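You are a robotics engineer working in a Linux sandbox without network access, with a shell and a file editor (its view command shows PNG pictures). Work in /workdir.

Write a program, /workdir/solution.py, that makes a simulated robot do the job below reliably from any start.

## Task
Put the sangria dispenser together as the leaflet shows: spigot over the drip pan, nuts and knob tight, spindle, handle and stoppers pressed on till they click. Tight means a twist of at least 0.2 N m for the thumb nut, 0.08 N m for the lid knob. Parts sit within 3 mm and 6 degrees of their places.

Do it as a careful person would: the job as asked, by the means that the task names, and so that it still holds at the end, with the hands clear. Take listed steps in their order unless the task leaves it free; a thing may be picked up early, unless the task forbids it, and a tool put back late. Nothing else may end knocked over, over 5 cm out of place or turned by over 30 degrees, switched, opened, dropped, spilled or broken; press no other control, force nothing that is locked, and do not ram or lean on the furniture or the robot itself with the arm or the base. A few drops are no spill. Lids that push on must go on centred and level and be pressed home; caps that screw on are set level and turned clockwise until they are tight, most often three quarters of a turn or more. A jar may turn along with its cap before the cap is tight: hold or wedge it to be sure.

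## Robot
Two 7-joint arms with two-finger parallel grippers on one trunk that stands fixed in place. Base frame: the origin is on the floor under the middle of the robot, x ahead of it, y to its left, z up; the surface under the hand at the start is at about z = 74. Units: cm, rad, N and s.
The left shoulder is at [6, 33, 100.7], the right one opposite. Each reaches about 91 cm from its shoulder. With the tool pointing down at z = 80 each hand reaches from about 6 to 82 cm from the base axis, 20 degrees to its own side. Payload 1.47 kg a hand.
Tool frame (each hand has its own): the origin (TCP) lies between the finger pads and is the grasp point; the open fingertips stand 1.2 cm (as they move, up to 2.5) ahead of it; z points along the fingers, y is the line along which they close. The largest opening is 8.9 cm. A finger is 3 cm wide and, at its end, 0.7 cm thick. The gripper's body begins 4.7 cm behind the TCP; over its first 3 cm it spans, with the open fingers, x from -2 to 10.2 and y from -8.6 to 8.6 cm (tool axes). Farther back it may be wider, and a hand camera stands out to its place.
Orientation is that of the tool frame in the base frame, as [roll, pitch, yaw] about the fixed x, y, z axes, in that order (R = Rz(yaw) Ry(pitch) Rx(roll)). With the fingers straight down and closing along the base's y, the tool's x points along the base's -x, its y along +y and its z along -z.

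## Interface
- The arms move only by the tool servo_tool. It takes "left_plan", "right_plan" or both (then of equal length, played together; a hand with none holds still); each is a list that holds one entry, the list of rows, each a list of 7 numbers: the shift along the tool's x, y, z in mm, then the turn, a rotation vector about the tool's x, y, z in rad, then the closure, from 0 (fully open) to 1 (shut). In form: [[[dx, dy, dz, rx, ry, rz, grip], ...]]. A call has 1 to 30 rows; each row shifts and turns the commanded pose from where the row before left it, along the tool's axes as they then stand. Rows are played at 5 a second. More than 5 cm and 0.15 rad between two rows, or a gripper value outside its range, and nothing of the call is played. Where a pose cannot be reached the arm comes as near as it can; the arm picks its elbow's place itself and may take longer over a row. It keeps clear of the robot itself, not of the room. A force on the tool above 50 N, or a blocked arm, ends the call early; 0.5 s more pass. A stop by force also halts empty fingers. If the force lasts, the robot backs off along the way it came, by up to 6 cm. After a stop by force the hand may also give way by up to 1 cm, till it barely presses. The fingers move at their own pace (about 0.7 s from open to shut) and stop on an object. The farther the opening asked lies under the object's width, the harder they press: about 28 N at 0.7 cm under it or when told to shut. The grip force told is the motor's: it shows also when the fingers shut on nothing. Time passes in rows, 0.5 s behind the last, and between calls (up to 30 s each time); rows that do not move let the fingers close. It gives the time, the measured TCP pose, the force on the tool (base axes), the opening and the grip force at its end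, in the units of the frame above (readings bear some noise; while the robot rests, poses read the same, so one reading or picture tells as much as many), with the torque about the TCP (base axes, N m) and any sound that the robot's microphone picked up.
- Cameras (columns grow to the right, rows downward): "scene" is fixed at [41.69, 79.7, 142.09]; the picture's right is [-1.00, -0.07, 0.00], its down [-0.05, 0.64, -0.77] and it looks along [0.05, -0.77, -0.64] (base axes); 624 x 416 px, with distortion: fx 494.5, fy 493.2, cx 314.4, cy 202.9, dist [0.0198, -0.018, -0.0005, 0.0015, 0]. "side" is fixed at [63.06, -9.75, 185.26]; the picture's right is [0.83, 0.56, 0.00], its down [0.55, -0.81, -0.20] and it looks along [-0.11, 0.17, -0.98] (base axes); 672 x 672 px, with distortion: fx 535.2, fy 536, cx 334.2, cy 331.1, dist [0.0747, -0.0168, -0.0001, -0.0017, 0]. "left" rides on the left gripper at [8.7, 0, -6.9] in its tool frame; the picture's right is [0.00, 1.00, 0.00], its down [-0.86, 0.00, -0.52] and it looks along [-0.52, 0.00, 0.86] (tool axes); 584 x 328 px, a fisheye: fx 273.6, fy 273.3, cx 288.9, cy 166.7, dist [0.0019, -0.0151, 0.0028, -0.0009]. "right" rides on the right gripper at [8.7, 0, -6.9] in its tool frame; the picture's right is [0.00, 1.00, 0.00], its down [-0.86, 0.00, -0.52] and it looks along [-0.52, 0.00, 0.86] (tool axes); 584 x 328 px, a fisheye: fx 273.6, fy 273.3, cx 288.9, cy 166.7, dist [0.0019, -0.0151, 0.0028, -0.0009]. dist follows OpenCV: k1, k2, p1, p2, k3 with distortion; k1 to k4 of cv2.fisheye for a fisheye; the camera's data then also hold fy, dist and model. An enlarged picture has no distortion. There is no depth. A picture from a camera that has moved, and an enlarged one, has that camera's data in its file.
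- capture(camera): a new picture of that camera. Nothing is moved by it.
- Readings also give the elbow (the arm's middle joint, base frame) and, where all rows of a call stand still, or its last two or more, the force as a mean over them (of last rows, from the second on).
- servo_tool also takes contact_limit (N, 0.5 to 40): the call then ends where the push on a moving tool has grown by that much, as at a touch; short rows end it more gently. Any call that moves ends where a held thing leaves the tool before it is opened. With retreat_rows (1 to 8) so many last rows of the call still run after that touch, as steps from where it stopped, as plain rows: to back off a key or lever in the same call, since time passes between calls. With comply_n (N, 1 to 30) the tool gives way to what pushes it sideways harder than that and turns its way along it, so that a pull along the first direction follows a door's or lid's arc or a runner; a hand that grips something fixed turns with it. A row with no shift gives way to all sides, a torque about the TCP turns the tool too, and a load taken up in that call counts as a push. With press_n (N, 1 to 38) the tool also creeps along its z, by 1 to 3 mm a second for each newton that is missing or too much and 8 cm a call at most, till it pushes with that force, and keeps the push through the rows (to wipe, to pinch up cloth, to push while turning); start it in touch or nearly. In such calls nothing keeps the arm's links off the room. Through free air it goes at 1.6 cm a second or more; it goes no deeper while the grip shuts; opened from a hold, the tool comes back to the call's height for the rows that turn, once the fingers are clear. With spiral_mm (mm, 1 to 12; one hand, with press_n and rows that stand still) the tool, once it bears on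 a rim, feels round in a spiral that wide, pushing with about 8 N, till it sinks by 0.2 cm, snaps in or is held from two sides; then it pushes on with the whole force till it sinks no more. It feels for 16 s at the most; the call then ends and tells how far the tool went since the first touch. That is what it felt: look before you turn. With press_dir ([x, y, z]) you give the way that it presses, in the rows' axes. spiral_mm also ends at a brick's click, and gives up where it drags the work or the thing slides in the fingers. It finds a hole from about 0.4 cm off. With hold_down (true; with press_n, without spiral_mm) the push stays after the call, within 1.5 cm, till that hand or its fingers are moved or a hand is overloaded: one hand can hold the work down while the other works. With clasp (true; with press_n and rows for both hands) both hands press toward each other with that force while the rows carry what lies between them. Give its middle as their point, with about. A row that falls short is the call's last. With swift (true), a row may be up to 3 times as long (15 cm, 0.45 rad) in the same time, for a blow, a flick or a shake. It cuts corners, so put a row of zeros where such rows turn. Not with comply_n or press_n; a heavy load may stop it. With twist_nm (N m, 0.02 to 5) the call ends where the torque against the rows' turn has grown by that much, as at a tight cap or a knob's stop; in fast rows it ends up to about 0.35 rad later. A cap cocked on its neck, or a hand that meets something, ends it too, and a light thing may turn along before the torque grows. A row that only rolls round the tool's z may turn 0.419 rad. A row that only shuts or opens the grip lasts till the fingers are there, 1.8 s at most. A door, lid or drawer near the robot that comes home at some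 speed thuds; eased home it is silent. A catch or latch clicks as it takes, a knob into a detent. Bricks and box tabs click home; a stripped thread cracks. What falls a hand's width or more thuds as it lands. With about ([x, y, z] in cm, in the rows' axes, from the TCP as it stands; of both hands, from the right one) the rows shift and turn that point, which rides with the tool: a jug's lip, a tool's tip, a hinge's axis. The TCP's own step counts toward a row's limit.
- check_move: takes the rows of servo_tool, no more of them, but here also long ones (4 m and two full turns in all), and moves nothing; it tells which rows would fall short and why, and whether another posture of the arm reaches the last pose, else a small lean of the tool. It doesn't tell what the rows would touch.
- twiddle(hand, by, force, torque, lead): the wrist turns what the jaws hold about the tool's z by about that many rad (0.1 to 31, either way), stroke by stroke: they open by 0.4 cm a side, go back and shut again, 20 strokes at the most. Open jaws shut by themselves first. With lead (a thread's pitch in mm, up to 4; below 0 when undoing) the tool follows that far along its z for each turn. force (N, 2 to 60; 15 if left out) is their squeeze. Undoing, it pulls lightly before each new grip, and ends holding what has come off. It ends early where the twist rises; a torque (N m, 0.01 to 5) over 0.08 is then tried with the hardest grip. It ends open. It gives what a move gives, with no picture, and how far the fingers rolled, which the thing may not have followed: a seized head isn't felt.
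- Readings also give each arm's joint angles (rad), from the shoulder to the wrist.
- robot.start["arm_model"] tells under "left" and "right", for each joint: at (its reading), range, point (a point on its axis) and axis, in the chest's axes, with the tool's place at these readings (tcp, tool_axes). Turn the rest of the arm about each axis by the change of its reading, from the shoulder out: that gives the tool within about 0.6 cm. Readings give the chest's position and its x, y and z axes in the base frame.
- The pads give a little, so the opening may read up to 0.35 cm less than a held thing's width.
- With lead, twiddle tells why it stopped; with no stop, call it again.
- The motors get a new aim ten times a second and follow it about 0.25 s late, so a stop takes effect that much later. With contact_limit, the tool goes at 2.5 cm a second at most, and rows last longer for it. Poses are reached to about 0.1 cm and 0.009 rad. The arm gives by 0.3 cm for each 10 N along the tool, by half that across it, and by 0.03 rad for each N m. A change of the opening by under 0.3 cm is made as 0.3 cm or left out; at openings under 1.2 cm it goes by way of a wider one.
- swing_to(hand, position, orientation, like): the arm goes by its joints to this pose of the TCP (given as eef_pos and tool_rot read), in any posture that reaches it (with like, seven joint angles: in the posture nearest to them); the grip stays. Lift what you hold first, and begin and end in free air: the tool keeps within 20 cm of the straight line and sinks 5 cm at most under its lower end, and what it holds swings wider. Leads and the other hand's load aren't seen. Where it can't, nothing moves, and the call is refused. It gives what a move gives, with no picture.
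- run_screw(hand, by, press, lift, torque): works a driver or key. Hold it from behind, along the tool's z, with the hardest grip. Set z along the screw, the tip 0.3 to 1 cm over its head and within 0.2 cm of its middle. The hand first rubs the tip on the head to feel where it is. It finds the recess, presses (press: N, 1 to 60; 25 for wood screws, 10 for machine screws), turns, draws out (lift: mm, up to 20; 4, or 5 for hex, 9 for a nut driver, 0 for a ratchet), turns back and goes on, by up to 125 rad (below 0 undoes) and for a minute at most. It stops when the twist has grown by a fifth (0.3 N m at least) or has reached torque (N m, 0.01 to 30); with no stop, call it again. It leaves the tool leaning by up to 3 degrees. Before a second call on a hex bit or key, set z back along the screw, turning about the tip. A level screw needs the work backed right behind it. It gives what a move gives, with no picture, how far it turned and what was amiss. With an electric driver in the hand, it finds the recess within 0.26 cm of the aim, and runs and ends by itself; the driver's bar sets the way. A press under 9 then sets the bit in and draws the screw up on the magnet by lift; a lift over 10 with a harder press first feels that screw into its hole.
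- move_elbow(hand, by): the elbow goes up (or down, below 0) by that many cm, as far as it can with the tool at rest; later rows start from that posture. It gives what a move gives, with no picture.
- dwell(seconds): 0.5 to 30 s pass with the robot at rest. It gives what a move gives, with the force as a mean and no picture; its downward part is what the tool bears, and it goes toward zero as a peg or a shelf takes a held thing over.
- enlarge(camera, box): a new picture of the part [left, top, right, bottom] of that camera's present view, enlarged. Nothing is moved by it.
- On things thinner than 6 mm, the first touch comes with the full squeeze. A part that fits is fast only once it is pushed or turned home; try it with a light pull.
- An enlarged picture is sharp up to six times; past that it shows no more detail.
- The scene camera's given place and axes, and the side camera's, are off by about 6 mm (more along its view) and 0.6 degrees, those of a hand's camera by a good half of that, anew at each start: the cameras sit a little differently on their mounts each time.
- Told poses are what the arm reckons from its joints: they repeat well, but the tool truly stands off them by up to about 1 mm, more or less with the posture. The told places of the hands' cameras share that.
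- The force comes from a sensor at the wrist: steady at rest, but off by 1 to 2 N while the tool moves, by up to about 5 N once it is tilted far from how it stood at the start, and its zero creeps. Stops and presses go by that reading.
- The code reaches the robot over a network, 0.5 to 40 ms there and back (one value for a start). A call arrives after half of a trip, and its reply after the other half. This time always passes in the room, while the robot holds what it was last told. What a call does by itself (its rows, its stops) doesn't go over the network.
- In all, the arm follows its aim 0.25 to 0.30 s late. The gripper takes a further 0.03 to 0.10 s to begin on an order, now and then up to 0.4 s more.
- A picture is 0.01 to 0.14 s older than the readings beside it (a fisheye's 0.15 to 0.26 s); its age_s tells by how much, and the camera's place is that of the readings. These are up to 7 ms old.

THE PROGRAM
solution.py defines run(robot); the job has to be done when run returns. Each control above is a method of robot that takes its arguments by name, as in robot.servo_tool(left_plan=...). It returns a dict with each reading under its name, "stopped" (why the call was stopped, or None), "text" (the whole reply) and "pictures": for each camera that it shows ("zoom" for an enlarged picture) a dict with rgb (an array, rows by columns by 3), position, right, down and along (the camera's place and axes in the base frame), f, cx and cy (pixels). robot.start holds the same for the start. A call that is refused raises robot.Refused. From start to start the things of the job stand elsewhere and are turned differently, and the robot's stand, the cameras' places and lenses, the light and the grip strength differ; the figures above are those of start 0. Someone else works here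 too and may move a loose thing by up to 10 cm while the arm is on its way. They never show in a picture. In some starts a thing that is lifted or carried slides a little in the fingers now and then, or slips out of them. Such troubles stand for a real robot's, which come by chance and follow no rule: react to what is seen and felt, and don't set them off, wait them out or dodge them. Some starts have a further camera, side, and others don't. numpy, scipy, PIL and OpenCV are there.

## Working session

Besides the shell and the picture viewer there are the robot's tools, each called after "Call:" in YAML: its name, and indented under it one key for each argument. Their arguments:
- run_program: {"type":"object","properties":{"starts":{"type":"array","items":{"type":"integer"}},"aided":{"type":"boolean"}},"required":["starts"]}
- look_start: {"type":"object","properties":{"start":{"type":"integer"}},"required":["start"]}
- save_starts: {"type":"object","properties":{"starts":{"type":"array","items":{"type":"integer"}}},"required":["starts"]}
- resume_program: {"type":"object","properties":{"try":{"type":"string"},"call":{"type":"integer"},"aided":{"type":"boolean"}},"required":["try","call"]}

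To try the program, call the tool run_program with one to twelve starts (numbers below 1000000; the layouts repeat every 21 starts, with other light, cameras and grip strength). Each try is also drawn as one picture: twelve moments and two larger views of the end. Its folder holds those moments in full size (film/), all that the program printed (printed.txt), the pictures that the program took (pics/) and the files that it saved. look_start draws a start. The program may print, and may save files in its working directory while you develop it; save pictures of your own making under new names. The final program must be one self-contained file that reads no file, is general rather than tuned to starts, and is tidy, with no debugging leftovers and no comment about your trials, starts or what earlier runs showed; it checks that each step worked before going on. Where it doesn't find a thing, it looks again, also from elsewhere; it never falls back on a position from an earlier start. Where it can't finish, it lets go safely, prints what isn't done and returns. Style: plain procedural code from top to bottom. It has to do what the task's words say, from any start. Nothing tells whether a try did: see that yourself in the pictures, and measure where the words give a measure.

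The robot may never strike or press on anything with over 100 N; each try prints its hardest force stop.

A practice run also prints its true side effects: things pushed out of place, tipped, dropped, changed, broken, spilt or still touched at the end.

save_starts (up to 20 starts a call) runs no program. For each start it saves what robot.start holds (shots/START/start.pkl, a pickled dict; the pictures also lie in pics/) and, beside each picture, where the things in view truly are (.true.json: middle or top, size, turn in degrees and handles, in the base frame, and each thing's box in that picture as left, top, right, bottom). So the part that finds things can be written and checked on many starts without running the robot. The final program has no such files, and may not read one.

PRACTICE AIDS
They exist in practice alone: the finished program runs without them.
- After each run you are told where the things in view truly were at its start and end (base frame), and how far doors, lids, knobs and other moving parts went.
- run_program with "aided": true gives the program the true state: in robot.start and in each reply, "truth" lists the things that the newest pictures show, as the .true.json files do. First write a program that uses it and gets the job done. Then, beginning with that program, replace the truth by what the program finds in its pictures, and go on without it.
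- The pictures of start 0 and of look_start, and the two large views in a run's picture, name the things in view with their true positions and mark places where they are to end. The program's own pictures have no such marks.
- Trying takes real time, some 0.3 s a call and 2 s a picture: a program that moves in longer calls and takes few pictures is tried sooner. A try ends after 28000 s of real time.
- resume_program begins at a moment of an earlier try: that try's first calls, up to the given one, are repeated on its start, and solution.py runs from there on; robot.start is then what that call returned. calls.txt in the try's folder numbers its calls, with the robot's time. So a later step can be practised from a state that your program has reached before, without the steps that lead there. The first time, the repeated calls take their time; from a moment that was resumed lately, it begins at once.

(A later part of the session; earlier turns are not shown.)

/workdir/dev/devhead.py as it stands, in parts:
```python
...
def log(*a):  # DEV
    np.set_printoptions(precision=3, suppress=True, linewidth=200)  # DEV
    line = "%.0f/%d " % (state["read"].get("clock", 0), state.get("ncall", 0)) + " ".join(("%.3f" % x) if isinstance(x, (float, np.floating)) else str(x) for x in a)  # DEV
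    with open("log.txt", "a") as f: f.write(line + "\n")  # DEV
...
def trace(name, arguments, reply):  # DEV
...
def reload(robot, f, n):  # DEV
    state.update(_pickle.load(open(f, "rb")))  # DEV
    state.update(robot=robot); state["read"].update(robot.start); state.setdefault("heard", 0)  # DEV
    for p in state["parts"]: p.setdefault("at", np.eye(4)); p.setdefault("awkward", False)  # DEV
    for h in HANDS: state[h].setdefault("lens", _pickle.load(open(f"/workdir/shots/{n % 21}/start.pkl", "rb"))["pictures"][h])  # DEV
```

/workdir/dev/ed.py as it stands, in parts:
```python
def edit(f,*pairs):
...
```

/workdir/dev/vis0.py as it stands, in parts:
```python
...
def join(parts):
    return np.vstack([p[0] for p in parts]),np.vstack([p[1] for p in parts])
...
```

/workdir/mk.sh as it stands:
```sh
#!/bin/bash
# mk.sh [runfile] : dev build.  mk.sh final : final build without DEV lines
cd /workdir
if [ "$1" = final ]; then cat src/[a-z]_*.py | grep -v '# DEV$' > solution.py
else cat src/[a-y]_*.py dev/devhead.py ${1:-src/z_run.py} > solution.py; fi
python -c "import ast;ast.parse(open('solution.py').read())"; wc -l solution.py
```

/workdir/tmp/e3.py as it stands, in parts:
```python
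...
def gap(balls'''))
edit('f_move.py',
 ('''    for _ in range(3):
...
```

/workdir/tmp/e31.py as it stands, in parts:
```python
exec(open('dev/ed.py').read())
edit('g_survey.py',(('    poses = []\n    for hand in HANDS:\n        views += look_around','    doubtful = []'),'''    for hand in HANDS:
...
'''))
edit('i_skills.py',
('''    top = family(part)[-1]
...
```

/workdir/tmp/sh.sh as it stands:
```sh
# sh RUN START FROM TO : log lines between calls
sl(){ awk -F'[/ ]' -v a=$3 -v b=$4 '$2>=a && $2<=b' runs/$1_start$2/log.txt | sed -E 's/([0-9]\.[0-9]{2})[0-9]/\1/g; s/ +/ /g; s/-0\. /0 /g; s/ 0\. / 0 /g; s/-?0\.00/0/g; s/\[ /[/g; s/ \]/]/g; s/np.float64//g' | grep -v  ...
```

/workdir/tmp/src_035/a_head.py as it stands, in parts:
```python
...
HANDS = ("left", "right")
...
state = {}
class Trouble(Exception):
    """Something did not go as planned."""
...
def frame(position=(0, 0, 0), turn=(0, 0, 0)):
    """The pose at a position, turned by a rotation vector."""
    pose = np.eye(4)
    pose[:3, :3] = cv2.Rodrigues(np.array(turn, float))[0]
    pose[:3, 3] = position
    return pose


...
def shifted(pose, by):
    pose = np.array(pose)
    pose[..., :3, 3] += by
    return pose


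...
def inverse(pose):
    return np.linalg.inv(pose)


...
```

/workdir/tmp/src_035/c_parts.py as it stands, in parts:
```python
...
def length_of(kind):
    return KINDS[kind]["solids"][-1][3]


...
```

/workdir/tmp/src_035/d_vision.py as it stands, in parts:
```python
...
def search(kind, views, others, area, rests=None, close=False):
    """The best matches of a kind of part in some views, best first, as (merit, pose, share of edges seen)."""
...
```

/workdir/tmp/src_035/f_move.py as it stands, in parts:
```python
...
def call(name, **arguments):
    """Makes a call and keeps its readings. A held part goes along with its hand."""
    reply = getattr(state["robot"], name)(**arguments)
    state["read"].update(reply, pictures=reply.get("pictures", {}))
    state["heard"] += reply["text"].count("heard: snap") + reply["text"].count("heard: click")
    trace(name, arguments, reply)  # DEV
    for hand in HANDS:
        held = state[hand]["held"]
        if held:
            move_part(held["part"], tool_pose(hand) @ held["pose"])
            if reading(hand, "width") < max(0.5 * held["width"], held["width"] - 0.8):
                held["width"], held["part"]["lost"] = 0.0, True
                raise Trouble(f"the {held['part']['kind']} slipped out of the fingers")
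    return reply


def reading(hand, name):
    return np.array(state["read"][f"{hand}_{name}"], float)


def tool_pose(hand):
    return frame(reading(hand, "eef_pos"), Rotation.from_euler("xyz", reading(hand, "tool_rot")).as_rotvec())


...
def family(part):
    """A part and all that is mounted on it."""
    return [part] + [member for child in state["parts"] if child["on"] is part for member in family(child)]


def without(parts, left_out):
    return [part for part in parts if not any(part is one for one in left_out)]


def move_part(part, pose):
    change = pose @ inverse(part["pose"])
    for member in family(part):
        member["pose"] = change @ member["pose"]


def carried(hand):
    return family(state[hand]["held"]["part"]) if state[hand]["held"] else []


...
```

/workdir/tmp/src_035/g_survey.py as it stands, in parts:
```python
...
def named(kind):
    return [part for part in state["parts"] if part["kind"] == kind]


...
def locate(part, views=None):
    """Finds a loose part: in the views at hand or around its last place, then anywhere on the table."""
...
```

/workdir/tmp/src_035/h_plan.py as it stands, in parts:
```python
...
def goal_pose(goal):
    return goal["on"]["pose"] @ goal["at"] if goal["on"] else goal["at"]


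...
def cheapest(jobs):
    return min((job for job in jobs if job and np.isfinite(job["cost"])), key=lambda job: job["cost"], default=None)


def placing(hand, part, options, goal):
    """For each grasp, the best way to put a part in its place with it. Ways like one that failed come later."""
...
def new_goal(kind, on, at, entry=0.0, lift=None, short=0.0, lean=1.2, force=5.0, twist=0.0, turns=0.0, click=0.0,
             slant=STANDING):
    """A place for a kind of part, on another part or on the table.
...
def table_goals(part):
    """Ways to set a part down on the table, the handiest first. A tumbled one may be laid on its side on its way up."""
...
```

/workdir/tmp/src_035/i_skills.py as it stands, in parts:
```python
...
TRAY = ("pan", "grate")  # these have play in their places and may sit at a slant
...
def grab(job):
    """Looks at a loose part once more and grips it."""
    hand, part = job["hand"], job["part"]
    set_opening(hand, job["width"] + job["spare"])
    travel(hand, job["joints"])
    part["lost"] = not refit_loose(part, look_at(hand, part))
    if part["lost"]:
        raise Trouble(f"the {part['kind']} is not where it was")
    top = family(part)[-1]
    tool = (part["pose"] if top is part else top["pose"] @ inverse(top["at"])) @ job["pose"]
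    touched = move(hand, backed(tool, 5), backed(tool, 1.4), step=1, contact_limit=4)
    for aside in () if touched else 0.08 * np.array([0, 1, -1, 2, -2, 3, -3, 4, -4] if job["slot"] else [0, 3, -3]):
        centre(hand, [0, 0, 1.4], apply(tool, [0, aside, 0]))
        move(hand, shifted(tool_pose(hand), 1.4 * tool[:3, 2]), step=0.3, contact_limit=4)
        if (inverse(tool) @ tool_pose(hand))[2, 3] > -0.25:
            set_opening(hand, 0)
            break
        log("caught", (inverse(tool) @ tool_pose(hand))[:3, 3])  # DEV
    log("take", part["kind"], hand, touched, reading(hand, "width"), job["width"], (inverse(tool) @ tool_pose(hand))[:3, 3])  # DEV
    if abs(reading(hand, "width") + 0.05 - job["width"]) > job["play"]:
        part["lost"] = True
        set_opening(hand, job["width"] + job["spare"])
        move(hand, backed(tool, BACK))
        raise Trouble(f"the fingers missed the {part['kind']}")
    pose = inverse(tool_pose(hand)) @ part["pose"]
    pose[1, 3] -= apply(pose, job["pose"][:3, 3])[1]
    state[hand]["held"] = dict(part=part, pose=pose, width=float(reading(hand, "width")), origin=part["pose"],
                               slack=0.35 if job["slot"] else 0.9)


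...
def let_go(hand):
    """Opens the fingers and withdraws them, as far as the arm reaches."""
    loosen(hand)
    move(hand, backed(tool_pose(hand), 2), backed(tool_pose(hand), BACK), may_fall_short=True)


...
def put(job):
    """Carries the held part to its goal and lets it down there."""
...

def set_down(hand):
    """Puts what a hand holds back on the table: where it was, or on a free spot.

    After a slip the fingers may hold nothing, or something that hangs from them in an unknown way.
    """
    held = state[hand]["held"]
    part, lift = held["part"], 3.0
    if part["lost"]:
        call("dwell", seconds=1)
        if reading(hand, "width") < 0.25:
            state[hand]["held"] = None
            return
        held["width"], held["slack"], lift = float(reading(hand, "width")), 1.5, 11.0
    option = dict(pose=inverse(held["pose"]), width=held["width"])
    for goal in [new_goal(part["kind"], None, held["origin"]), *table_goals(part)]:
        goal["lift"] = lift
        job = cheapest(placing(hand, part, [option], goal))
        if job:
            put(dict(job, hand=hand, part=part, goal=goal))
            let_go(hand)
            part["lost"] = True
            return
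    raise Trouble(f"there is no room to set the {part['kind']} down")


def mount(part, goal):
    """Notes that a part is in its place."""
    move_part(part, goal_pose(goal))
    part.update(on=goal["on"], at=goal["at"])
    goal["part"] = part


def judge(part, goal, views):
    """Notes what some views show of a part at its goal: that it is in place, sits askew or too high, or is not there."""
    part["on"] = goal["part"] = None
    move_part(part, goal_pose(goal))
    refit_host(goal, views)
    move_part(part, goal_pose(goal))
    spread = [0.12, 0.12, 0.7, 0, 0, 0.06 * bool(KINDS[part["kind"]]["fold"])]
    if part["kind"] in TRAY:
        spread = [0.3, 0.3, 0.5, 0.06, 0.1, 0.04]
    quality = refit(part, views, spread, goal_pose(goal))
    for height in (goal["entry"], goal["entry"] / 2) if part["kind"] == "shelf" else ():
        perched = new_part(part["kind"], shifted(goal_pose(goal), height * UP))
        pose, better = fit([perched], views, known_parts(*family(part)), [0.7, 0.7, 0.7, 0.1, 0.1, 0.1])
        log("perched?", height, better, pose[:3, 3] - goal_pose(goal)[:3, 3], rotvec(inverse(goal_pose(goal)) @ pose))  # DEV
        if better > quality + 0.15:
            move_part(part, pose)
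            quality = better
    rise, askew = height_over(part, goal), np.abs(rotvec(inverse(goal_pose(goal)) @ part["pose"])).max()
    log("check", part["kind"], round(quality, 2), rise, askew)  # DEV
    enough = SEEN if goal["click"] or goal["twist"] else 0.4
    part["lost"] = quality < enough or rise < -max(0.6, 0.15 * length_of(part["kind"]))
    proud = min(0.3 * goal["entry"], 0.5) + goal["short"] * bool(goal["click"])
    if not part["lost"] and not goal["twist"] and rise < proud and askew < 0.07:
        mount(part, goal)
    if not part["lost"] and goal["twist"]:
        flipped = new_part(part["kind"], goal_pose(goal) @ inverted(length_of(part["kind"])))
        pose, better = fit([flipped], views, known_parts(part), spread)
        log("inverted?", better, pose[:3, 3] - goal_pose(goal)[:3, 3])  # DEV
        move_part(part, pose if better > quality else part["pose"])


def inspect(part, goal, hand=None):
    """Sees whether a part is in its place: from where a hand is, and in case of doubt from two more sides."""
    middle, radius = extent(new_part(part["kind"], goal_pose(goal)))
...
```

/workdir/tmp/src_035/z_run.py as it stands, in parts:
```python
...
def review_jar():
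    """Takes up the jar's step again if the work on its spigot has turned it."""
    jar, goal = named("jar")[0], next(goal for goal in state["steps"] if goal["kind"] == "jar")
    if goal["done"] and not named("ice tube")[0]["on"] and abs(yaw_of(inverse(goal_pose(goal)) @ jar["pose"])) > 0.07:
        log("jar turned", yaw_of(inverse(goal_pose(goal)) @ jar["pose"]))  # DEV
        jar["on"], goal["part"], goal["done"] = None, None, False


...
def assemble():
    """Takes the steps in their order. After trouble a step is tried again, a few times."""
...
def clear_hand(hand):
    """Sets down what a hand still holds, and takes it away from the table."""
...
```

View /workdir/tmp/a.png

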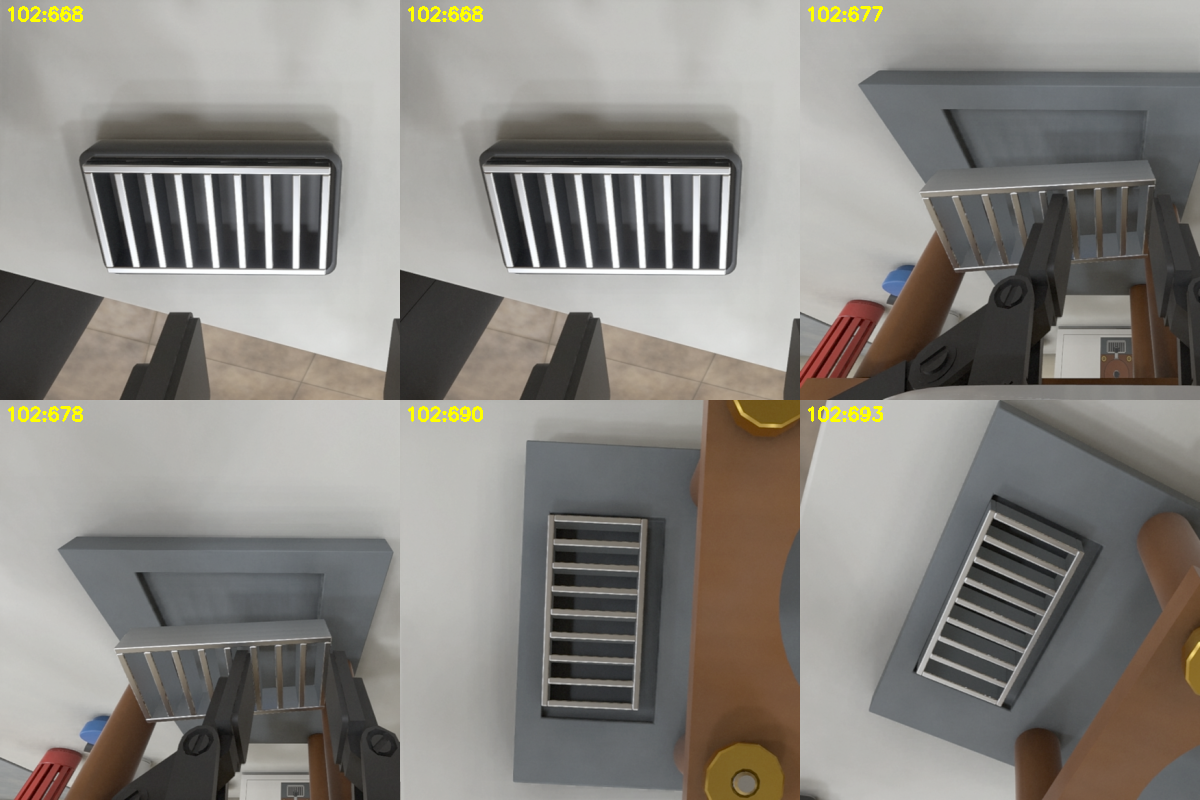

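```bash
cd /workdir && python - <<'E'
import glob,re
for run in sorted(glob.glob('runs/02[569]_start*')+glob.glob('runs/03[05]_start*')):
    T={int(l.split()[0]):l for l in open(run+'/trace.txt')}
    for l in open(run+'/log.txt'):
        if ' take pan ' in l:
            c=int(l.split()[0].split('/')[1]);h=l.split()[3][0];w0=float(l.split()[5]);ws=[]
            for k in range(c+1,c+60):
                t=T.get(k,'').split()
                if len(t)>3 and t[3]==h:
                    w=float(re.search(r' w(\d[\d.]*) \|',T[k]).group(1))
                    if w>w0+0.25: break
                    ws.append(w)
            if ws: print(run[5:].replace('_start','/'),l.split()[6],w0,round(min(ws)-w0,2),round(max(ws)-w0,2),end=' ; ')
E
echo; grep -h "check pan\|check grate" runs/03[05]_start*/log.txt runs/02[69]_start*/log.txt | awk '{print $3,$5}' | sort -k2 -n | head -8; for n in 91 97; do echo $n;  awk '/STEP 11/{f=1} /STEP 12/{f=0} f' runs/035_start$n/log.txt | grep -v "refit\|room\|match" | cut -c1-150; done
```

```text
025/41 3.850 3.93 0.0 0.0 ; 025/42 3.850 3.92 0.0 0.0 ; 025/43 3.850 4.75 -0.84 -0.04 ; 025/43 3.850 3.91 0.0 0.0 ; 025/44 5.600 5.6 0.0 0.0 ; 025/45 3.850 4.72 -0.78 0.0 ; 025/45 3.850 3.94 0.0 0.0 ; 025/46 3.850 3.91 0.0 0.0 ; 025/47 3.850 3.92 0.0 0.0 ; 025/48 3.850 3.92 0.0 0.0 ; 025/49 3.850 3.92 0.0 0.0 ; 025/50 3.850 3.92 0.0 0.0 ; 026/51 3.850 3.92 0.0 0.0 ; 026/52 5.600 5.6 0.0 0.0 ; 026/52 3.850 3.91 0.0 0.0 ; 026/53 3.850 3.91 0.0 0.0 ; 026/54 3.850 3.94 0.0 0.0 ; 026/55 5.600 5.59 0.0 0.0 ; 026/55 5.600 5.62 -0.03 0.0 ; 026/55 3.850 3.92 0.0 0.0 ; 026/56 3.850 3.92 0.0 0.0 ; 026/57 3.850 3.93 0.0 0.0 ; 026/58 3.850 3.93 0.0 0.0 ; 026/59 3.850 3.91 0.0 0.0 ; 026/60 3.850 3.92 0.0 0.0 ; 026/65 5.600 5.62 0.0 0.0 ; 026/65 3.850 3.91 0.0 0.0 ;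 029/67 3.850 3.92 0.0 0.0 ; 029/68 3.850 3.93 0.0 0.0 ; 029/69 3.850 3.93 0.0 0.0 ; 029/70 3.850 3.93 0.0 0.0 ; 029/71 3.850 3.91 0.0 0.0 ; 029/72 3.850 3.92 0.0 0.0 ; 029/73 5.600 5.6 0.0 0.0 ; 029/73 3.850 3.91 0.0 0.0 ; 029/74 3.850 3.93 0.0 0.0 ; 029/75 3.850 3.92 0.0 0.0 ; 029/76 5.600 5.61 0.0 0.0 ; 029/76 3.850 3.93 0.0 0.0 ; 029/77 3.850 3.91 0.0 0.0 ; 029/78 3.850 3.94 0.0 0.0 ; 030/79 3.850 3.93 0.0 0.0 ; 030/80 3.850 3.9 0.0 0.0 ; 030/81 3.850 3.92 0.0 0.0 ; 030/82 3.850 3.92 0.0 0.0 ; 030/83 3.850 3.92 0.0 0.0 ; 030/84 3.850 3.93 0.0 0.0 ; 030/85 3.850 3.92 0.0 0.0 ; 030/86 5.600 5.62 0.0 0.0 ; 030/87 3.850 3.92 0.0 0.0 ; 030/88 3.850 3.9 0.0 0.0 ; 030/89 3.850 3.92 0.0 0.0 ; 030/90 3.850 3.94 0.0 0.0 ; 035/100 3.850 3.92 0.0 0.0 ; 035/101 3.850 3.92 0.0 0.0 ; 035/102 3.850 3.92 -0.28 0.0 ; 035/91 3.850 4.73 -0.81 0.0 ; 035/91 3.850 3.92 0.0 0.0 ; 035/92 3.850 3.93 0.0 0.0 ; 035/93 3.850 3.92 0.0 0.0 ; 035/94 5.600 5.6 0.0 0.0 ; 035/94 3.850 3.92 0.0 0.0 ; 035/95 3.850 3.93 0.0 0.0 ; 035/96 3.850 3.92 0.0 0.0 ; 035/97 5.600 5.6 0.0 0.0 ; 035/97 3.850 3.92 0.0 0.0 ; 035/98 3.850 3.92 0.0 0.0 ; 035/99 3.850 3.91 0.0 0.0 ; 
grate -0.528
pan -0.452
pan -0.221
pan -0.216
grate -0.210
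grate -0.199
grate -0.193
grate -0.190
91
989/613 STEP 11 pan cpu 95 00:54:44
989/613 JOB pan -> base left cost 1.848 tilt 0.000 lean 0.000 [ 40.591 -16.249  74.   ] [47.298  0.404 75.3  ]
1001/622 caught [-0.04  -0.051 -0.546]
1004/624 caught [ 0.077  0.16  -0.696]
1008/628 caught [-0.052 -0.067 -0.556]
1011/631 caught [ 0.067  0.18  -0.736]
1014/634 caught [-0.041 -0.137 -0.716]
1018/638 caught [ 0.085  0.205 -0.746]
1021/641 caught [ 0.02  -0.206 -0.766]
1025/645 caught [ 0.061  0.308 -0.746]
1028/648 caught [ 0.05  -0.302 -0.766]
1028/648 take pan left False 4.73 3.850 [ 0.05  -0.302 -0.766]
1030/650 TROUBLE the fingers missed the pan
1042/660 search pan 0 [([40.9, -16.8, 74.0], np.float64(1.0), 0.58, 0.73), ([41.5, -16.0, 74.0], np.float64(1.0), 0.47, 0.6), ([39.7, -18.4, 74.0], np
1057/670 confirm pan True [ 40.974 -16.939  74.   ] [ 0. -0.  1.]
1065/676 check grate 0.900 0.031 0.030
1065/676 JOB pan -> base left cost 1.830 tilt 0.000 lean 0.000 [ 41.042 -16.88   74.   ] [47.298  0.404 75.3  ]
1089/689 take pan left False 3.92 3.850 [ 0.02   0.131 -0.096]
1098/694 slid [ 0.108 -0.409 -0.026] sight [ 0.773  0.209 -0.599]
1104/697 tuck True [0.133 0.137 0.038] [0.3 0.1 0.7]
1109/699 wall True 0.779 [ 0.4  1.2 -0.6]
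1113/701 wall True 0.651 [ 1.5  0.3 -0.6]
1122/710 check pan 0.690 -0.075 0.092
1122/710 TROUBLE the pan is not seen in its place
1138/719 rub [-0.148  0.016 -0.547] [ 1.9 -0.5  4.5]
1141/720 rub [ 0.182  0.106 -0.567] [-1.9  0.2  4.6]
1142/721 rub [ 0.192  0.106 -0.557] [-1.2  0.7  3.9]
1143/722 rub [ 0.232 -0.454 -0.577] [0.2 2.1 3.2]
1146/723 rub [ 0.192  0.186 -0.557] [ 0.1 -1.8  4.7]
1147/724 rub [ 0.082  0.166 -0.577] [0.8 0.3 2.8]
1148/725 rub [-0.088  0.106 -0.567] [5.9 2.8 1.8]
1151/726 rub [ 0.222  0.036 -0.597] [-1.5  1.   4.8]
1152/727 rub [ 0.232 -0.004 -0.557] [0.5 0.9 2.9]
1153/728 rub [ 0.142 -0.434 -0.577] [0.2 2.1 3.8]
1156/729 rub [ 0.122  0.316 -0.587] [-0.1 -2.3  3.8]
1157/730 rub [ 0.092  0.266 -0.577] [0.5 1.4 4.1]
1164/738 check pan 0.750 -0.121 0.022
1170/744 check grate 0.870 -0.050 0.004
97
1066/689 STEP 11 pan cpu 102 00:58:12
1066/689 JOB pan -> base left cost 1.811 tilt 0.000 lean 0.000 [70.657 30.284 74.   ] [46.029 -2.16  75.3  ]
1084/699 take pan left False 3.92 3.850 [ 0.014 -0.031 -0.076]
1096/705 slid [ 0.056 -0.374 -0.113] sight [ 0.78   0.151 -0.607]
1101/708 tuck True [ 0.029 -0.051 -0.013] [0.2 0.5 0.9]
1106/710 wall True 0.610 [0.  1.9 0.2]
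1109/712 wall True 0.343 [0.7 0.5 0.1]
1118/721 check pan 0.800 0.038 0.099
1118/721 TROUBLE the pan is not seen in its place
1129/727 rub [-0.315  0.058 -0.467] [1.5 0.8 4. ]
1131/728 rub [ 0.295  0.038 -0.467] [-1.5  0.2  3.5]
1132/729 rub [ 0.135  0.048 -0.447] [0.6 0.8 3.8]
1134/730 rub [-0.065 -0.412 -0.477] [0.  2.5 4.4]
1137/731 rub [-0.035  0.448 -0.457] [-0.5 -1.3  3.9]
1138/732 rub [ 0.095  0.248 -0.497] [-0.2  1.7  4.3]
1140/733 rub [-0.425 -0.022 -0.477] [1.4 1.3 3.5]
1143/734 rub [ 0.305 -0.112 -0.457] [-1.9  0.3  4.3]
1144/735 rub [ 0.125  0.138 -0.487] [-0.2  0.2  3.7]
1146/736 rub [ 0.045 -0.382 -0.467] [0.3 2.4 4.1]
1148/737 rub [-0.065  0.348 -0.457] [-0.2 -1.2  3.8]
1150/738 rub [ 0.065  0.248 -0.477] [-0.5  1.5  4.7]
1158/746 check pan 0.740 -0.170 0.016
1164/752 check grate 0.790 -0.210 0.040
```

```bash
cd /workdir && awk '/STEP 19/{f=1} /STEP 20/{f=0} f' runs/035_start99/log.txt | grep -v "room\|match" | cut -c1-170; . tmp/sh.sh; sl 035 102 120 150 | cut -c1-150
```

```text
1326/868 STEP 19 knob cpu 117 01:07:53
1326/868 JOB lid -> None right cost 1.190 tilt 0.000 lean 0.160 [ 79.001 -29.138  74.   ] [48.81   8.643 74.   ]
1332/873 refit lid 0.920 True [-0.032 -0.015 -0.   ] [ 0. -0.  0.]
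1340/879 take lid right False 0.75 0.800 [ 0.081 -0.033 -0.053]
1348/885 refit lid 0.810 True [ 0.047 -0.044 -0.066] [-0.  0. -0.]
1348/885 refit lid 0.860 False [-0.016 -0.013 -0.012] [-0.011  0.007 -0.001]
1348/885 slid [ 0.042 -0.039 -0.076] sight [-0.387 -0.396 -0.833]
1356/891 sink lid [ 0.009  0.082 -0.086] [ 0.1  0.5 -0.6]
1360/895 refit lid 0.900 True [ 0.034  0.043 -0.   ] [ 0. -0.  0.]
1360/895 JOB knob -> lid left cost 0.709 tilt 0.000 lean 0.000 [74.552 20.922 74.   ] [48.844  8.686 75.8  ]
1370/901 refit knob 0.440 True [-0.252  0.031 -0.   ] [0. 0. 0.]
1370/901 refit knob 0.440 False [-0.001 -0.    -0.   ] [0. 0. 0.]
1379/907 take knob left False 3.2 3.150 [0.054 0.005 0.018]
1386/911 refit knob 0.630 True [ 0.088  0.053 -0.139] [0. 0. 0.]
1386/911 refit knob 0.630 False [ 0.005 -0.005  0.003] [0. 0. 0.]
1386/911 refit knob 0.710 True [-0.018  0.018 -0.001] [0.015 0.018 0.   ]
1386/911 slid [ 0.06   0.069 -0.264] sight [-0.59   0.339 -0.733]
1386/912 refit lid 0.550 True [ 0.235 -0.185 -0.   ] [-0.  0.  0.]
1394/918 sink knob [ 0.396 -0.254  0.756] [ 0.3 -0.1 10.7]
1396/919 stroke 2.803 False 2.803 [-0.207  0.238 -0.505] [-0.6  1.4  6.2] [-0.01 -0.16  0.02] 3.16
1405/925 stroke 0.555 True 3.358 [ 0.406  0.019 -0.005] [-0.3  0.5  0.7] [ 0.   -0.04  0.01] 3.16
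1411/927 stroke 3.388 True 5.849 [ 0.453 -0.341 -0.115] [-0.7  0.  -0.4] [ 0.   -0.08  0.01] 3.13
1419/929 stroke 5.204 False 8.047 [ 0.647 -0.19  -0.535] [-1.9  3.6 13.2] [ 0.12 -0.21  0.05] 3.13
1430/938 TROUBLE the knob does not get tight
1435/944 refit lid 0.060 False [-0.01  -0.119  0.   ] [-0.  0. -0.]
1435/944 TROUBLE the lid is not where it was
1448/953 search lid 0 [([56.8, 6.0, 74.0], np.float64(1.0), 0.6, 0.56)]
1457/962 confirm lid True [56.884  5.757 74.   ] [-0. -0.  1.]
1464/968 refit lid 0.590 True [-0.021 -0.002 -0.   ] [ 0. -0.  0.]
1464/968 refit knob 0.210 False [0.04  0.161 0.515] [-0.  0.  0.]
1464/968 check knob 0.210 0.000 0.000
1473/977 search knob 0 [([49.6, 8.1, 74.0], np.float64(1.0), 0.67, 0.84), ([49.6, 8.1, 78.6], np.float64(-1.0), 0.47, 0.6)]
1486/986 confirm knob True [49.526  8.087 74.   ] [-0.  0.  1.]
1486/986 JOB knob -> None left cost 1.863 tilt 0.000 lean 0.160 [49.526  8.087 74.   ] [42.528 14.361 74.   ]
1498/990 refit knob 0.520 True [ 0.075 -0.111 -0.   ] [ 0. -0. -0.]
1498/990 refit knob 0.530 False [ 0.001 -0.001 -0.   ] [ 0. -0. -0.]
1507/996 take knob left False 3.16 3.150 [ 0.027  0.    -0.019]
1511/1000 refit knob 0.670 True [-0.208  0.232 -0.14 ] [ 0.  0. -0.]
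1511/1000 refit knob 0.750 False [-0.048  0.027 -0.023] [0.014 0.011 0.001]
1511/1000 slid [0.032 0.095 0.047] sight [-0.677  0.381 -0.63 ]
1518/1006 sink knob [ 0.053 -0.039  0.067] [-0.8  0.5  0.1]
1521/1010 refit knob 0.570 True [-0.063  0.04  -0.   ] [0. 0. 0.]
1521/1010 JOB knob -> lid right cost 0.494 tilt 0.000 lean 0.000 [42.465 14.401 74.   ] [56.863  5.755 75.8  ]
1532/1017 refit knob 0.540 True [-0.067  0.013 -0.   ] [-0.  0. -0.]
1532/1017 refit knob 0.540 False [-0.001  0.    -0.   ] [-0.  0. -0.]
1540/1023 take knob right False 3.16 3.150 [-0.002  0.033 -0.042]
1545/1027 refit knob 0.660 True [ 0.004 -0.156 -0.174] [-0.  0.  0.]
1545/1027 refit knob 0.660 False [-0.003 -0.005 -0.009] [-0.  0.  0.]
1545/1027 refit knob 0.690 False [0.023 0.02  0.094] [-0.015  0.005  0.003]
1545/1027 slid [ 0.059 -0.048 -0.01 ] sight [-0.333 -0.585 -0.74 ]
1545/1028 refit lid 0.800 True [-0.046  0.086 -0.   ] [ 0. -0. -0.]
1552/1033 sink knob [0.047 0.09  0.31 ] [-0.3  1.2  3.7]
1554/1034 stroke 3.198 False 3.198 [0.124 0.008 0.192] [-2.3  0.2 11.8] [-0.11  0.03 -0.01] 3.16
1566/1041 stroke 5.102 False 8.300 [ 0.272  0.134 -0.018] [-1.5  0.  11.6] [-0.15  0.03 -0.01] 3.16
1576/1046 stroke 5.098 False 13.398 [ 0.276  0.017 -0.088] [-3.1 -1.4 12. ] [-0.25  0.05  0.  ] 3.2
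1586/1052 stroke 3.101 False 16.500 [ 0.448  0.098 -0.058] [ 1.4 -0.7 11.9] [-0.22 -0.09 -0.05] 3.16
1597/1059 stroke 2.255 True 18.755 [ 0.234  0.119 -0.098] [-0.1  0.4  0.4] [-0.19  0.02 -0.03] 3.2
1604/1066 stroke 0.206 True 18.961 [0.187 0.09  0.052] [-0.8  0.9  0. ] [-0.15  0.   -0.05] 3.2
212/120 refit grate 0.68 True [0 0 0] [0 0. 0]
222/126 take grate right False 4.8 4.80 [0 0.03 -0.02]
226/128 TROUBLE the grate slipped out of the fingers
238/138 search grate 0 [([41.2, -38.7, 74.0], (1.0), 0.77, 0.78), ([42.3, -38.7, 74.0], (1.0), 0.68, 0.7), ([38.9, -38.9, 74.0], (1.0), 0.63, 0.66), (
248/147 match grate [41.18 -38.71 74.] [0. 0 1.] 0.70 0.69 957
248/147 match grate [42.31 -38.65 74.] [0 0 1.] 0.64 0.63 776
248/147 match grate [38.91 -38.82 74.] [0. 0 1.] 0.56 0.55 490
248/147 match grate [43.42 -38.60 74.] [0 0 1.] 0.55 0.56 519
248/147 match grate [43.42 -38.60 74.] [0 0 1.] 0.48 0.56 519
248/147 confirm grate True [41.18 -38.71 74.] [0. 0 1.]
248/147 STEP 1 leg cpu 75 00:28:10
248/147 JOB leg -> base left cost 0.80 tilt 0 lean 0 [64.88 33.57 74.] [63.87 2.63 75.8]
```

```bash
cd /workdir && python - <<'E'
import glob,re
for run in sorted(glob.glob('runs/02[69]_start*')+glob.glob('runs/03[05]_start*')):
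    L=open(run+'/log.txt').read().split('\n');out=[]
    for i,l in enumerate(L):
        if ' take knob' in l:
            seg=[]
            for m in L[i+1:]:
                if ' JOB ' in m or 'STEP' in m or 'TROUBLE' in m: seg.append(m);break
                seg.append(m)
            f=lambda m:[round(float(x),2) for x in re.findall(r'-?\d+\.\d*',m.split(' ',1)[1])]
            lid=[f(m)[:3] for m in seg if 'refit lid' in m];sl=[f(m)[:3] for m in seg if ' slid ' in m];sk=[f(m)[:3] for m in seg if 'sink knob' in m]
            if lid: print(run[5:].replace('_start','/'),'lid',*lid,'slid',*sl,'sink',*sk,seg[-1].split(' ',1)[-1][:30] if 'TROUBLE' in seg[-1] else '')
E
```

```text
026/51 lid [0.58, 0.16, -0.05] slid [-0.02, -0.02, -0.04] sink [0.03, -0.03, 0.34] 
026/52 lid [0.82, 0.1, -0.01] slid [-0.05, 0.14, 0.08] sink [0.14, -0.01, 0.44] 
026/53 lid [0.77, 0.08, -0.12] slid [0.0, 0.01, -0.02] sink [0.09, -0.02, 0.34] 
026/54 lid [0.56, 0.0, 0.15] slid [-0.03, -0.02, -0.02] sink [0.14, -0.11, 0.34] 
026/55 lid [0.69, -0.03, -0.18] slid [-0.04, -0.13, -0.0] sink [0.17, -0.04, 0.4] 
026/56 lid [0.78, 0.06, -0.08] slid [-0.04, -0.08, -0.05] sink [0.06, -0.02, 0.31] 
026/58 lid [0.8, -0.0, -0.06] slid [-0.03, -0.06, -0.02] sink [0.07, -0.01, 0.37] 
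026/59 lid [0.75, -0.06, -0.09] slid [-0.01, -0.03, -0.04] sink [-0.0, 0.01, 0.39] 
026/60 lid [0.72, -0.09, 0.02] slid [0.02, 0.12, 0.02] sink [0.04, -0.01, 0.39] 
026/65 lid [0.77, 0.22, -0.01] slid [-0.02, -0.06, -0.03] sink [0.02, -0.04, 0.35] 
029/68 lid [0.58, 0.17, 0.09] slid [0.01, 0.04, -0.12] sink [0.07, -0.02, 0.28] 
029/69 lid [0.71, 0.08, -0.01] slid [0.01, 0.1, -0.03] sink [0.15, -0.01, 0.42] 
029/70 lid [0.81, 0.0, 0.03] slid [-0.02, -0.08, -0.06] sink [0.06, 0.0, 0.24] 
029/71 lid [0.55, 0.07, 0.12] slid [-0.03, -0.07, 0.01] sink [0.08, -0.02, 0.37] 
029/72 lid [0.51, 0.2, 0.06] slid [-0.04, -0.01, -0.1] sink [-0.01, -0.03, 0.26] 
029/73 lid [0.81, 0.14, -0.02] slid [0.02, -0.11, -0.1] sink [0.01, -0.0, 0.23] 
029/74 lid [0.6, 0.14, 0.03] slid [0.02, 0.09, -0.07] sink [0.06, -0.03, 0.36] 
029/75 lid [0.66, 0.05, -0.11] slid [0.0, 0.02, 0.12] sink [0.13, -0.04, 0.51] TROUBLE the left arm fell shor
029/76 lid [0.82, 0.09, -0.19] slid [-0.02, -0.06, 0.09] sink [0.12, -0.03, 0.44] 
029/77 lid [0.77, 0.17, 0.04] slid [-0.06, -0.22, 0.09] sink [0.09, -0.04, 1.15] [0.3, -0.2, 0.37] 
029/78 lid [0.59, 0.19, 0.05] slid [-0.01, -0.03, -0.14] sink [0.04, -0.04, 0.34] 
030/79 lid [0.74, 0.06, -0.06] slid [0.0, 0.03, 0.07] sink [0.03, 0.01, 0.45] 
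030/80 lid [0.79, 0.04, -0.01] slid [-0.01, -0.0, -0.1] sink [-0.01, -0.02, 0.28] 
030/81 lid [0.79, 0.15, -0.05] slid [-0.04, -0.17, -0.1] sink [0.03, -0.04, 0.82] [0.2, -0.09, 0.29] 
030/82 lid [0.84, 0.1, 0.16] slid [-0.0, 0.04, -0.01] sink [0.11, 0.02, 0.34] 
030/83 lid [0.57, -0.01, -0.12] slid [-0.01, 0.04, -0.03] sink [0.0, -0.0, 0.29] 
030/84 lid [0.81, 0.04, -0.15] slid [-0.01, -0.04, -0.06] sink [0.06, 0.02, 0.34] 
030/85 lid [0.55, 0.18, -0.01] slid [-0.01, 0.01, -0.07] sink [0.03, -0.01, 0.21] 
030/87 lid [0.56, -0.07, -0.07] slid [0.02, 0.05, -0.01] sink [0.06, -0.1, 0.39] 
030/88 lid [0.54, 0.14, -0.09] slid [0.06, 0.12, -0.06] sink [0.02, 0.07, 0.32] 
030/89 lid [0.8, -0.06, 0.1] slid [-0.01, 0.01, -0.04] sink [0.12, 0.18, 0.32] 
030/90 lid [0.54, 0.2, 0.11] slid [0.01, 0.1, -0.07] sink [0.13, 0.02, 0.35] 
035/100 lid [0.8, 0.16, -0.08] slid [-0.02, -0.02, 0.04] sink [0.07, -0.08, 0.4] 
035/101 lid [0.82, 0.05, -0.17] slid [-0.05, -0.16, 0.07] sink [0.09, 0.02, 0.41] 
035/102 lid [0.57, 0.21, -0.07] slid [-0.06, -0.15, 0.07] sink [0.21, -0.08, 0.33] 
035/91 lid [0.61, 0.13, 0.11] slid [-0.04, -0.06, 0.08] sink [0.16, -0.02, 0.46] 
035/92 lid [0.73, -0.02, -0.07] slid [0.0, 0.06, 0.04] sink [0.13, -0.1, 0.39] 
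035/93 lid [0.53, 0.13, -0.12] slid [0.17, 0.11, -0.01] sink [0.08, -0.07, 0.36] 
035/94 lid [0.83, 0.11, 0.05] slid [-0.01, 0.01, -0.06] sink [-0.02, -0.02, 0.28] 
035/95 lid [0.74, 0.18, -0.1] slid [-0.04, -0.05, 0.06] sink [0.12, -0.05, 0.42] 
035/96 lid [0.58, 0.07, 0.04] slid [0.09, 0.13, 0.22] sink [0.14, -0.14, 0.57] 
035/97 lid [0.63, 0.34, 0.04] slid [-0.04, -0.05, 0.07] sink [0.17, -0.05, 0.48] 
035/98 lid [0.55, 0.11, 0.01] slid [0.03, 0.08, -0.04] sink [0.03, -0.08, 0.36] 
035/99 lid [0.55, 0.23, -0.18] slid [0.06, 0.07, -0.26] sink [0.4, -0.25, 0.76] TROUBLE the knob does not get 
035/99 lid [0.8, -0.05, 0.09] slid [0.06, -0.05, -0.01] sink [0.05, 0.09, 0.31] 
```

```bash
cd /workdir && export OMP_NUM_THREADS=1 OPENBLAS_NUM_THREADS=1 && python - <<'E'
exec(open('dev/ed.py').read())
edit('f_move.py',('''            if reading(hand, "width") < max(0.5 * held["width"], held["width"] - 0.8):
''','''            give = 0.15 if with_grate(held["part"]) else min(0.5 * held["width"], 0.8)
            if reading(hand, "width") < held["width"] - give:
'''),
('''def without(parts, left_out):''','''def with_grate(part):
    """Whether a part is the pan with the grate in it. If that pan slips away, the fingers close only a little."""
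    return part["kind"] == "pan" and len(family(part)) > 1


def without(parts, left_out):'''))
edit('i_skills.py',
('''    if abs(reading(hand, "width") + 0.05 - job["width"]) > job["play"]:
''','''    excess = reading(hand, "width") + 0.05 - job["width"]
    if abs(excess) > job["play"] or with_grate(part) and excess < -0.06:
'''),
('''origin=part["pose"],''','''origins=[part["pose"]],'''),
(("def set_down(hand):","def judge("),'''def mount(part, goal):
    """Notes that a part is in its place."""
    move_part(part, goal_pose(goal))
    part.update(on=goal["on"], at=goal["at"])
    goal["part"] = part


def dismount(part):
    """Notes that a part is out of its place again, so that its step is taken anew."""
    goal = next(goal for goal in state["steps"] if goal["part"] is part)
    part["on"], goal["part"], goal["done"] = None, None, False


def keep_grate(hand):
    """Notes that the fingers hold only the grate, and finds the pan that has slipped off it."""
    pan, grate = carried(hand)
    dismount(grate)
    state[hand]["held"].update(part=grate, pose=inverse(tool_pose(hand)) @ grate["pose"], origins=[])
    locate(pan)


def set_down(hand):
    """Puts what a hand holds back on the table: where it was, or on a free spot.

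    After a slip the fingers may hold nothing, or something that hangs from them in an unknown way.
    """
    held, lift = state[hand]["held"], 3.0
    if held["part"]["lost"]:
        call("dwell", seconds=1)
        held["width"] = float(reading(hand, "width"))
        if held["width"] < 0.25:
            state[hand]["held"] = None
            return
        if with_grate(held["part"]):
            keep_grate(hand)
        else:
            held["slack"], lift = 1.5, 11.0
    part, option = held["part"], dict(pose=inverse(held["pose"]), width=held["width"])
    for goal in [new_goal(part["kind"], None, origin) for origin in held["origins"]] + list(table_goals(part)):
        goal["lift"] = lift
        job = cheapest(placing(hand, part, [option], goal))
        if job:
            put(dict(job, hand=hand, part=part, goal=goal))
            let_go(hand)
            part["lost"] = True
            return
    raise Trouble(f"there is no room to set the {part['kind']} down")


'''),
('''    part["lost"] = quality < enough or rise < -max(0.6, 0.15 * length_of(part["kind"]))
''','''    too_low = 0.36 if part["kind"] in TRAY else max(0.6, 0.15 * length_of(part["kind"]))
    part["lost"] = quality < enough or rise < -too_low
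'''))
edit('z_run.py',('''        jar["on"], goal["part"], goal["done"] = None, None, False
''','''        dismount(jar)
'''))
E
grep -n "origin" src/*.py | grep -v "^src/c_"; sed -n '1,/^def run/p' src/z_run.py | head -n -1 > dev/x3.py && cat >> dev/x3.py <<'E'
def run(robot):
    state.update(robot=robot, read=dict(robot.start), heard=0, steps=[])
    reload(robot, "/workdir/runs/035_start102/s11.pkl", 102)
    globals()["next_step"] = lambda: next((g for g in state["steps"][:12] if not g["done"]), None)
    h="right";pan=named("pan")[0];state[h]["grip"]=1.0
    move_part(pan,shifted(pan["pose"],[-0.096,0.152,0]))
    T=frame((42.42, -25.57, 77.62),Rotation.from_euler("xyz",[-3.138, 0.0, 0.326]).as_rotvec())
    state[h]["held"]=dict(part=pan,pose=inverse(T)@pan["pose"],width=3.92,origins=[pan["pose"]],slack=0.35)
    try: call("dwell",seconds=0.5);print("no slip",reading(h,"width"));return
    except Trouble as t: print(t)
    assemble()
    for hand in HANDS: clear_hand(hand)
    print("".join(l for l in open("log.txt") if " match " not in l and " refit " not in l))
E
./mk.sh dev/x3.py
```

```text
src/i_skills.py:81:    state[hand]["held"] = dict(part=part, pose=pose, width=float(reading(hand, "width")), origins=[part["pose"]],
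src/i_skills.py:159:    origin, resting = state[hand]["held"]["pose"][:3, 3], reading(hand, "wrist_force")
src/i_skills.py:162:    centre(hand, origin, over)
src/i_skills.py:180:            centre(hand, origin, over + likeliest_way(hand, over, np.array(felt)))
src/i_skills.py:278:    state[hand]["held"].update(part=grate, pose=inverse(tool_pose(hand)) @ grate["pose"], origins=[])
src/i_skills.py:299:    for goal in [new_goal(part["kind"], None, origin) for origin in held["origins"]] + list(table_goals(part)):
2297 solution.py
```

Call:
resume_program:
  try: "035_start102"
  call: 673

```text
start 102: the program ran to its end; ended at 1250 s after 145 calls; force stops 0; side effects: none; picture: runs/036_start102/film.png
truly, at the start (base frame, cm): dispenser base middle [59.9, -3.9, 81.1], turned -93.0 degrees; wooden leg middle [51.0, 35.3, 78.7], turned -134.0 degrees; wooden leg middle [37.7, 34.3, 78.7], turned -172.0 degrees; wooden leg middle [65.0, 33.5, 78.7], turned 27.0 degrees; wooden leg middle [77.4, 7.6, 78.7], turned 70.0 degrees; wooden shelf middle [48.3, 20.8, 74.7], turned -103.0 degrees; drip pan middle [41.5, -22.6, 74.8], turned -71.0 degrees; drip grate middle [53.8, -17.6, 74.8], turned 178.0 degrees; dispenser jar middle [70.1, 18.6, 82.0], turned -99.0 degrees; ice tube middle [76.1, -24.8, 80.1], turned -159.0 degrees; fruit basket middle [72.7, -33.5, 80.1], turned -158.0 degrees; wooden lid middle [87.5, -19.3, 75.5], turned 96.0 degrees; thumb nut middle [58.9, -30.9, 74.7], turned 128.0 degrees; thumb nut middle [51.9, -33.2, 74.7], turned -6.0 degrees; thumb nut middle [40.1, -11.8, 74.7], turned 0.0 degrees; thumb nut middle [54.3, -39.9, 74.7], turned 49.0 degrees
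truly, at the end (base frame, cm): dispenser base middle [53.5, -3.6, 81.1], turned -93.0 degrees; wooden leg middle [51.0, 3.1, 80.5], turned -166.0 degrees; wooden leg middle [63.5, -10.7, 80.5], turned 156.0 degrees; wooden leg middle [64.1, 2.5, 80.5], turned -6.0 degrees; wooden leg middle [50.4, -10.0, 80.5], turned 113.0 degrees; wooden shelf middle [57.2, -3.8, 86.0], turned 178.0 degrees; drip pan middle [45.4, -3.2, 76.1], turned 88.0 degrees; drip grate middle [45.3, -3.2, 76.5], turned -92.0 degrees; dispenser jar middle [70.1, 18.6, 82.0], turned -99.0 degrees; ice tube middle [76.1, -24.8, 80.1], turned -159.0 degrees; fruit basket middle [72.7, -33.5, 80.1], turned -158.0 degrees; wooden lid middle [87.5, -19.3, 75.5], turned 96.0 degrees; thumb nut middle [50.3, -10.1, 87.4], turned 131.0 degrees; thumb nut middle [50.9, 3.1, 87.4], turned 74.0 degrees; thumb nut middle [64.1, 2.5, 87.4], turned -84.0 degrees; thumb nut middle [63.5, -10.7, 87.4], turned 67.0 degrees
the pan slipped out of the fingers
1044/665 STEP 11 pan cpu 1 02:08:35
1056/675 search pan 0 [([38.0, -25.4, 74.0], np.float64(1.0), 0.72, 0.69), ([38.2, -26.0, 74.0], np.float64(1.0), 0.49, 0.61), ([37.8, -24.4, 74.0], np.float64(1.0), 0.48, 0.53), ([38.6, -25.5, 74.0], np.float64(1.0), 0.44, 0.47)]
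1067/684 confirm pan True [ 38.065 -25.366  74.   ] [-0. -0.  1.]
1074/688 slid [ 0.083  0.276 -0.618] sight [ 0.65  -0.23  -0.724]
1074/688 room 3.000
1080/692 sink grate [ 0.04   0.082 -0.261] [0.5 0.  0.3]
1095/705 search grate 0 [([51.6, 14.9, 74.0], np.float64(1.0), 0.7, 0.7), ([51.4, 16.0, 74.0], np.float64(1.0), 0.66, 0.68), ([51.4, 17.1, 74.0], np.float64(1.0), 0.58, 0.61), ([51.6, 12.7, 74.0], np.float64(1.0), 0.55, 0.56)]
1106/714 confirm grate True [51.34  14.911 74.   ] [ 0. -0.  1.]
1106/714 JOB grate -> pan left cost 1.118 tilt 0.000 lean 0.000 [51.34  14.911 74.   ] [ 38.065 -25.366  74.4  ]
1116/720 confirm pan True [ 38.148 -25.085  74.   ] [-0.  0.  1.]
1133/728 take grate left False 4.8 4.800 [ 0.003 -0.018  0.022]
1142/733 slid [-0.114 -0.015 -0.007] sight [-0.15   0.664 -0.733]
1142/734 room 3.000
1147/737 sink grate [ 0.048 -0.007  1.193] [-0.2 -0.7  1.1]
1151/741 sink grate [-0.032  0.053  1.183] [-0.4 -1.1  0.8]
1155/744 sink grate [-0.032 -0.087  1.203] [-0.2 -0.7  0.9]
1160/749 sink grate [0.108 0.193 1.193] [-0.1 -1.4  0.3]
1164/752 sink grate [-0.142  0.263  1.193] [-0.3 -1.3  0.9]
1168/755 sink grate [ 0.225 -0.249  1.163] [ 0.  -1.4  0.5]
1172/758 sink grate [-0.    -0.347  0.383] [-0.2 -1.4  0.2]
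1185/768 check grate 0.830 0.022 0.007
1185/768 JOB pan -> base left cost 1.850 tilt 0.000 lean 0.000 [ 38.282 -25.49   74.   ] [45.288 -3.338 75.3  ]
1209/780 take pan left False 3.92 3.850 [ 0.051  0.    -0.086]
1217/785 slid [ 0.056 -0.219  0.003] sight [ 0.788  0.177 -0.59 ]
1217/786 room 3.000
1222/788 tuck True [-0.028 -0.028  0.088] [-0.3 -1.5  0.6]
1226/790 wall True 0.497 [-0.7  0.  -0.6]
1230/792 wall True 0.382 [ 0.5 -1.2 -0.4]
1239/801 check pan 0.800 -0.047 0.025
1246/807 check grate 0.870 -0.124 0.007
```

```bash
cd /workdir
./mk.sh final && awk 'length>125{print FILENAME":"NR": "length}' solution.py; grep -n "DEV\|log(\|trace(\|dump(\|_time\|_tb\|pickle\|open(" solution.py; grep -n "#" solution.py | grep -v "^[0-9]*:# ---"; python - <<'E'
import ast,builtins,collections
src=open('/workdir/solution.py').read();tree=ast.parse(src)
top={}
for n in tree.body:
    if isinstance(n,(ast.FunctionDef,ast.ClassDef)): 
        assert n.name not in top,n.name;top[n.name]=n
    elif isinstance(n,ast.Assign):
        for t in n.targets: top[t.id]=n
    elif isinstance(n,(ast.Import,ast.ImportFrom)):
        for a in n.names: top[a.asname or a.name]=n
loads=collections.Counter(n.id for n in ast.walk(tree) if isinstance(n,ast.Name) and isinstance(n.ctx,ast.Load))
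print('unused top',[k for k in top if not loads[k]])
for f in [n for n in tree.body if isinstance(n,ast.FunctionDef)]:
    st={n.id for n in ast.walk(f) if isinstance(n,ast.Name) and isinstance(n.ctx,ast.Store)}|{n.arg for n in ast.walk(f) if isinstance(n,ast.arg)}|{n.name for n in ast.walk(f) if isinstance(n,(ast.FunctionDef,ast.ExceptHandler)) and n is not f and n.name}
    ld={n.id for n in ast.walk(f) if isinstance(n,ast.Name) and isinstance(n.ctx,ast.Load)}
    if st-ld-{'_'}: print(f.name,'unused',st-ld-{'_'})
    u=ld-st-set(top)-set(dir(builtins))
    if u: print(f.name,'UNDEFINED',u)
E
```

```text
2247 solution.py
solution.py:462: 131
solution.py:610: 128
solution.py:1051: 127
solution.py:1223: 126
solution.py:1365: 126
solution.py:1397: 126
solution.py:1605: 130
solution.py:1822: 129
solution.py:1843: 126
329:    return dict(hand=hand, told=told, rgb=rgb, log=np.log(rgb + 25), f=picture["f"],
503:    red, green, blue = np.moveaxis(np.log((view["rgb"] + 6) / (white + 6)), -1, 0)
17:STRETCHED = 0.5  # the elbow joint, where the arm is all but straight
185:FLAT = dict(base=1.8, shelf=1.4, lid=1.8)  # the heights of the tops on which a dropped part may stay
186:FAINT = dict(knob=0.8, jar=0.88, nut=0.9, spindle=0.9)  # how well their edges show, against other parts'
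190:# Each kind has its origin at the middle of its underside. solids are opaque and show their edges,
191:# marks only show their top edges, and bulk is only kept clear of. fold is its symmetry about z
192:# (0: round), and rests are the ways it may lie on the table, the usual one first.
1197:BACK = 8.0  # how far from a grasp the tool stops to look, and withdraws to
1444:SEEN = 0.3  # the share of a part's edges that a picture has to show
1445:TRAY = ("pan", "grate")  # these have play in their places and may sit at a slant
unused top []
assemble unused {'trouble'}
```

```bash
cd /workdir && awk 'length>125{print NR": "$0}' solution.py
```

```text
462:                 block = np.column_stack([edge_slopes(view, points, normals, pivot), *mounts, ((fitted - pixels) * normals).sum(1)])
610:     return distance(core, filled).min() >= 0 and (low[:, 2].min() < TABLE + 0.5 or distance(low - 0.3 * UP, filled).min() < 0.3)
1051:     state["room"] += [(table, slab(0, high, 33, 50, y=side * far)) for side in (-1, 1) for high, far in ((3.5, 97), (10, 103))]
1223:             leans = [lean for lean in (0, 0.08, 0.16, 0.25, 0.35, 0.45, 0.6, 0.75, 0.9, 1.0, 1.1, 1.2) if lean <= one["lean"]]
1365:         ways = placing(hand, part, [one for one, _ in useful], goal) if goal else [dict(cost=0, turn=np.eye(4))] * len(useful)
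1397:     grid = np.dstack(np.meshgrid(np.arange(x0 + radius + 2.5, x1, 2.0), np.arange(y0 + radius + 2.5, y1 - radius - 2.5, 2.0)))
1605:             move(hand, shifted(tool_pose(hand), np.clip((reading(hand, "wrist_force") - resting) * [0.04, 0.04, 0], -0.12, 0.12)))
1822:         went, stopped = roll(hand, stroke, 0.41 if quick > 1 else 0.12, twist_nm=goal["twist"], **push_down(hand, goal["force"]))
1843:                       for heading in np.arange(16) * np.pi / 8 for lean in (0, 0.1, -0.1, 0.2, -0.2, 0.3, -0.3, 0.45, -0.45)])
```

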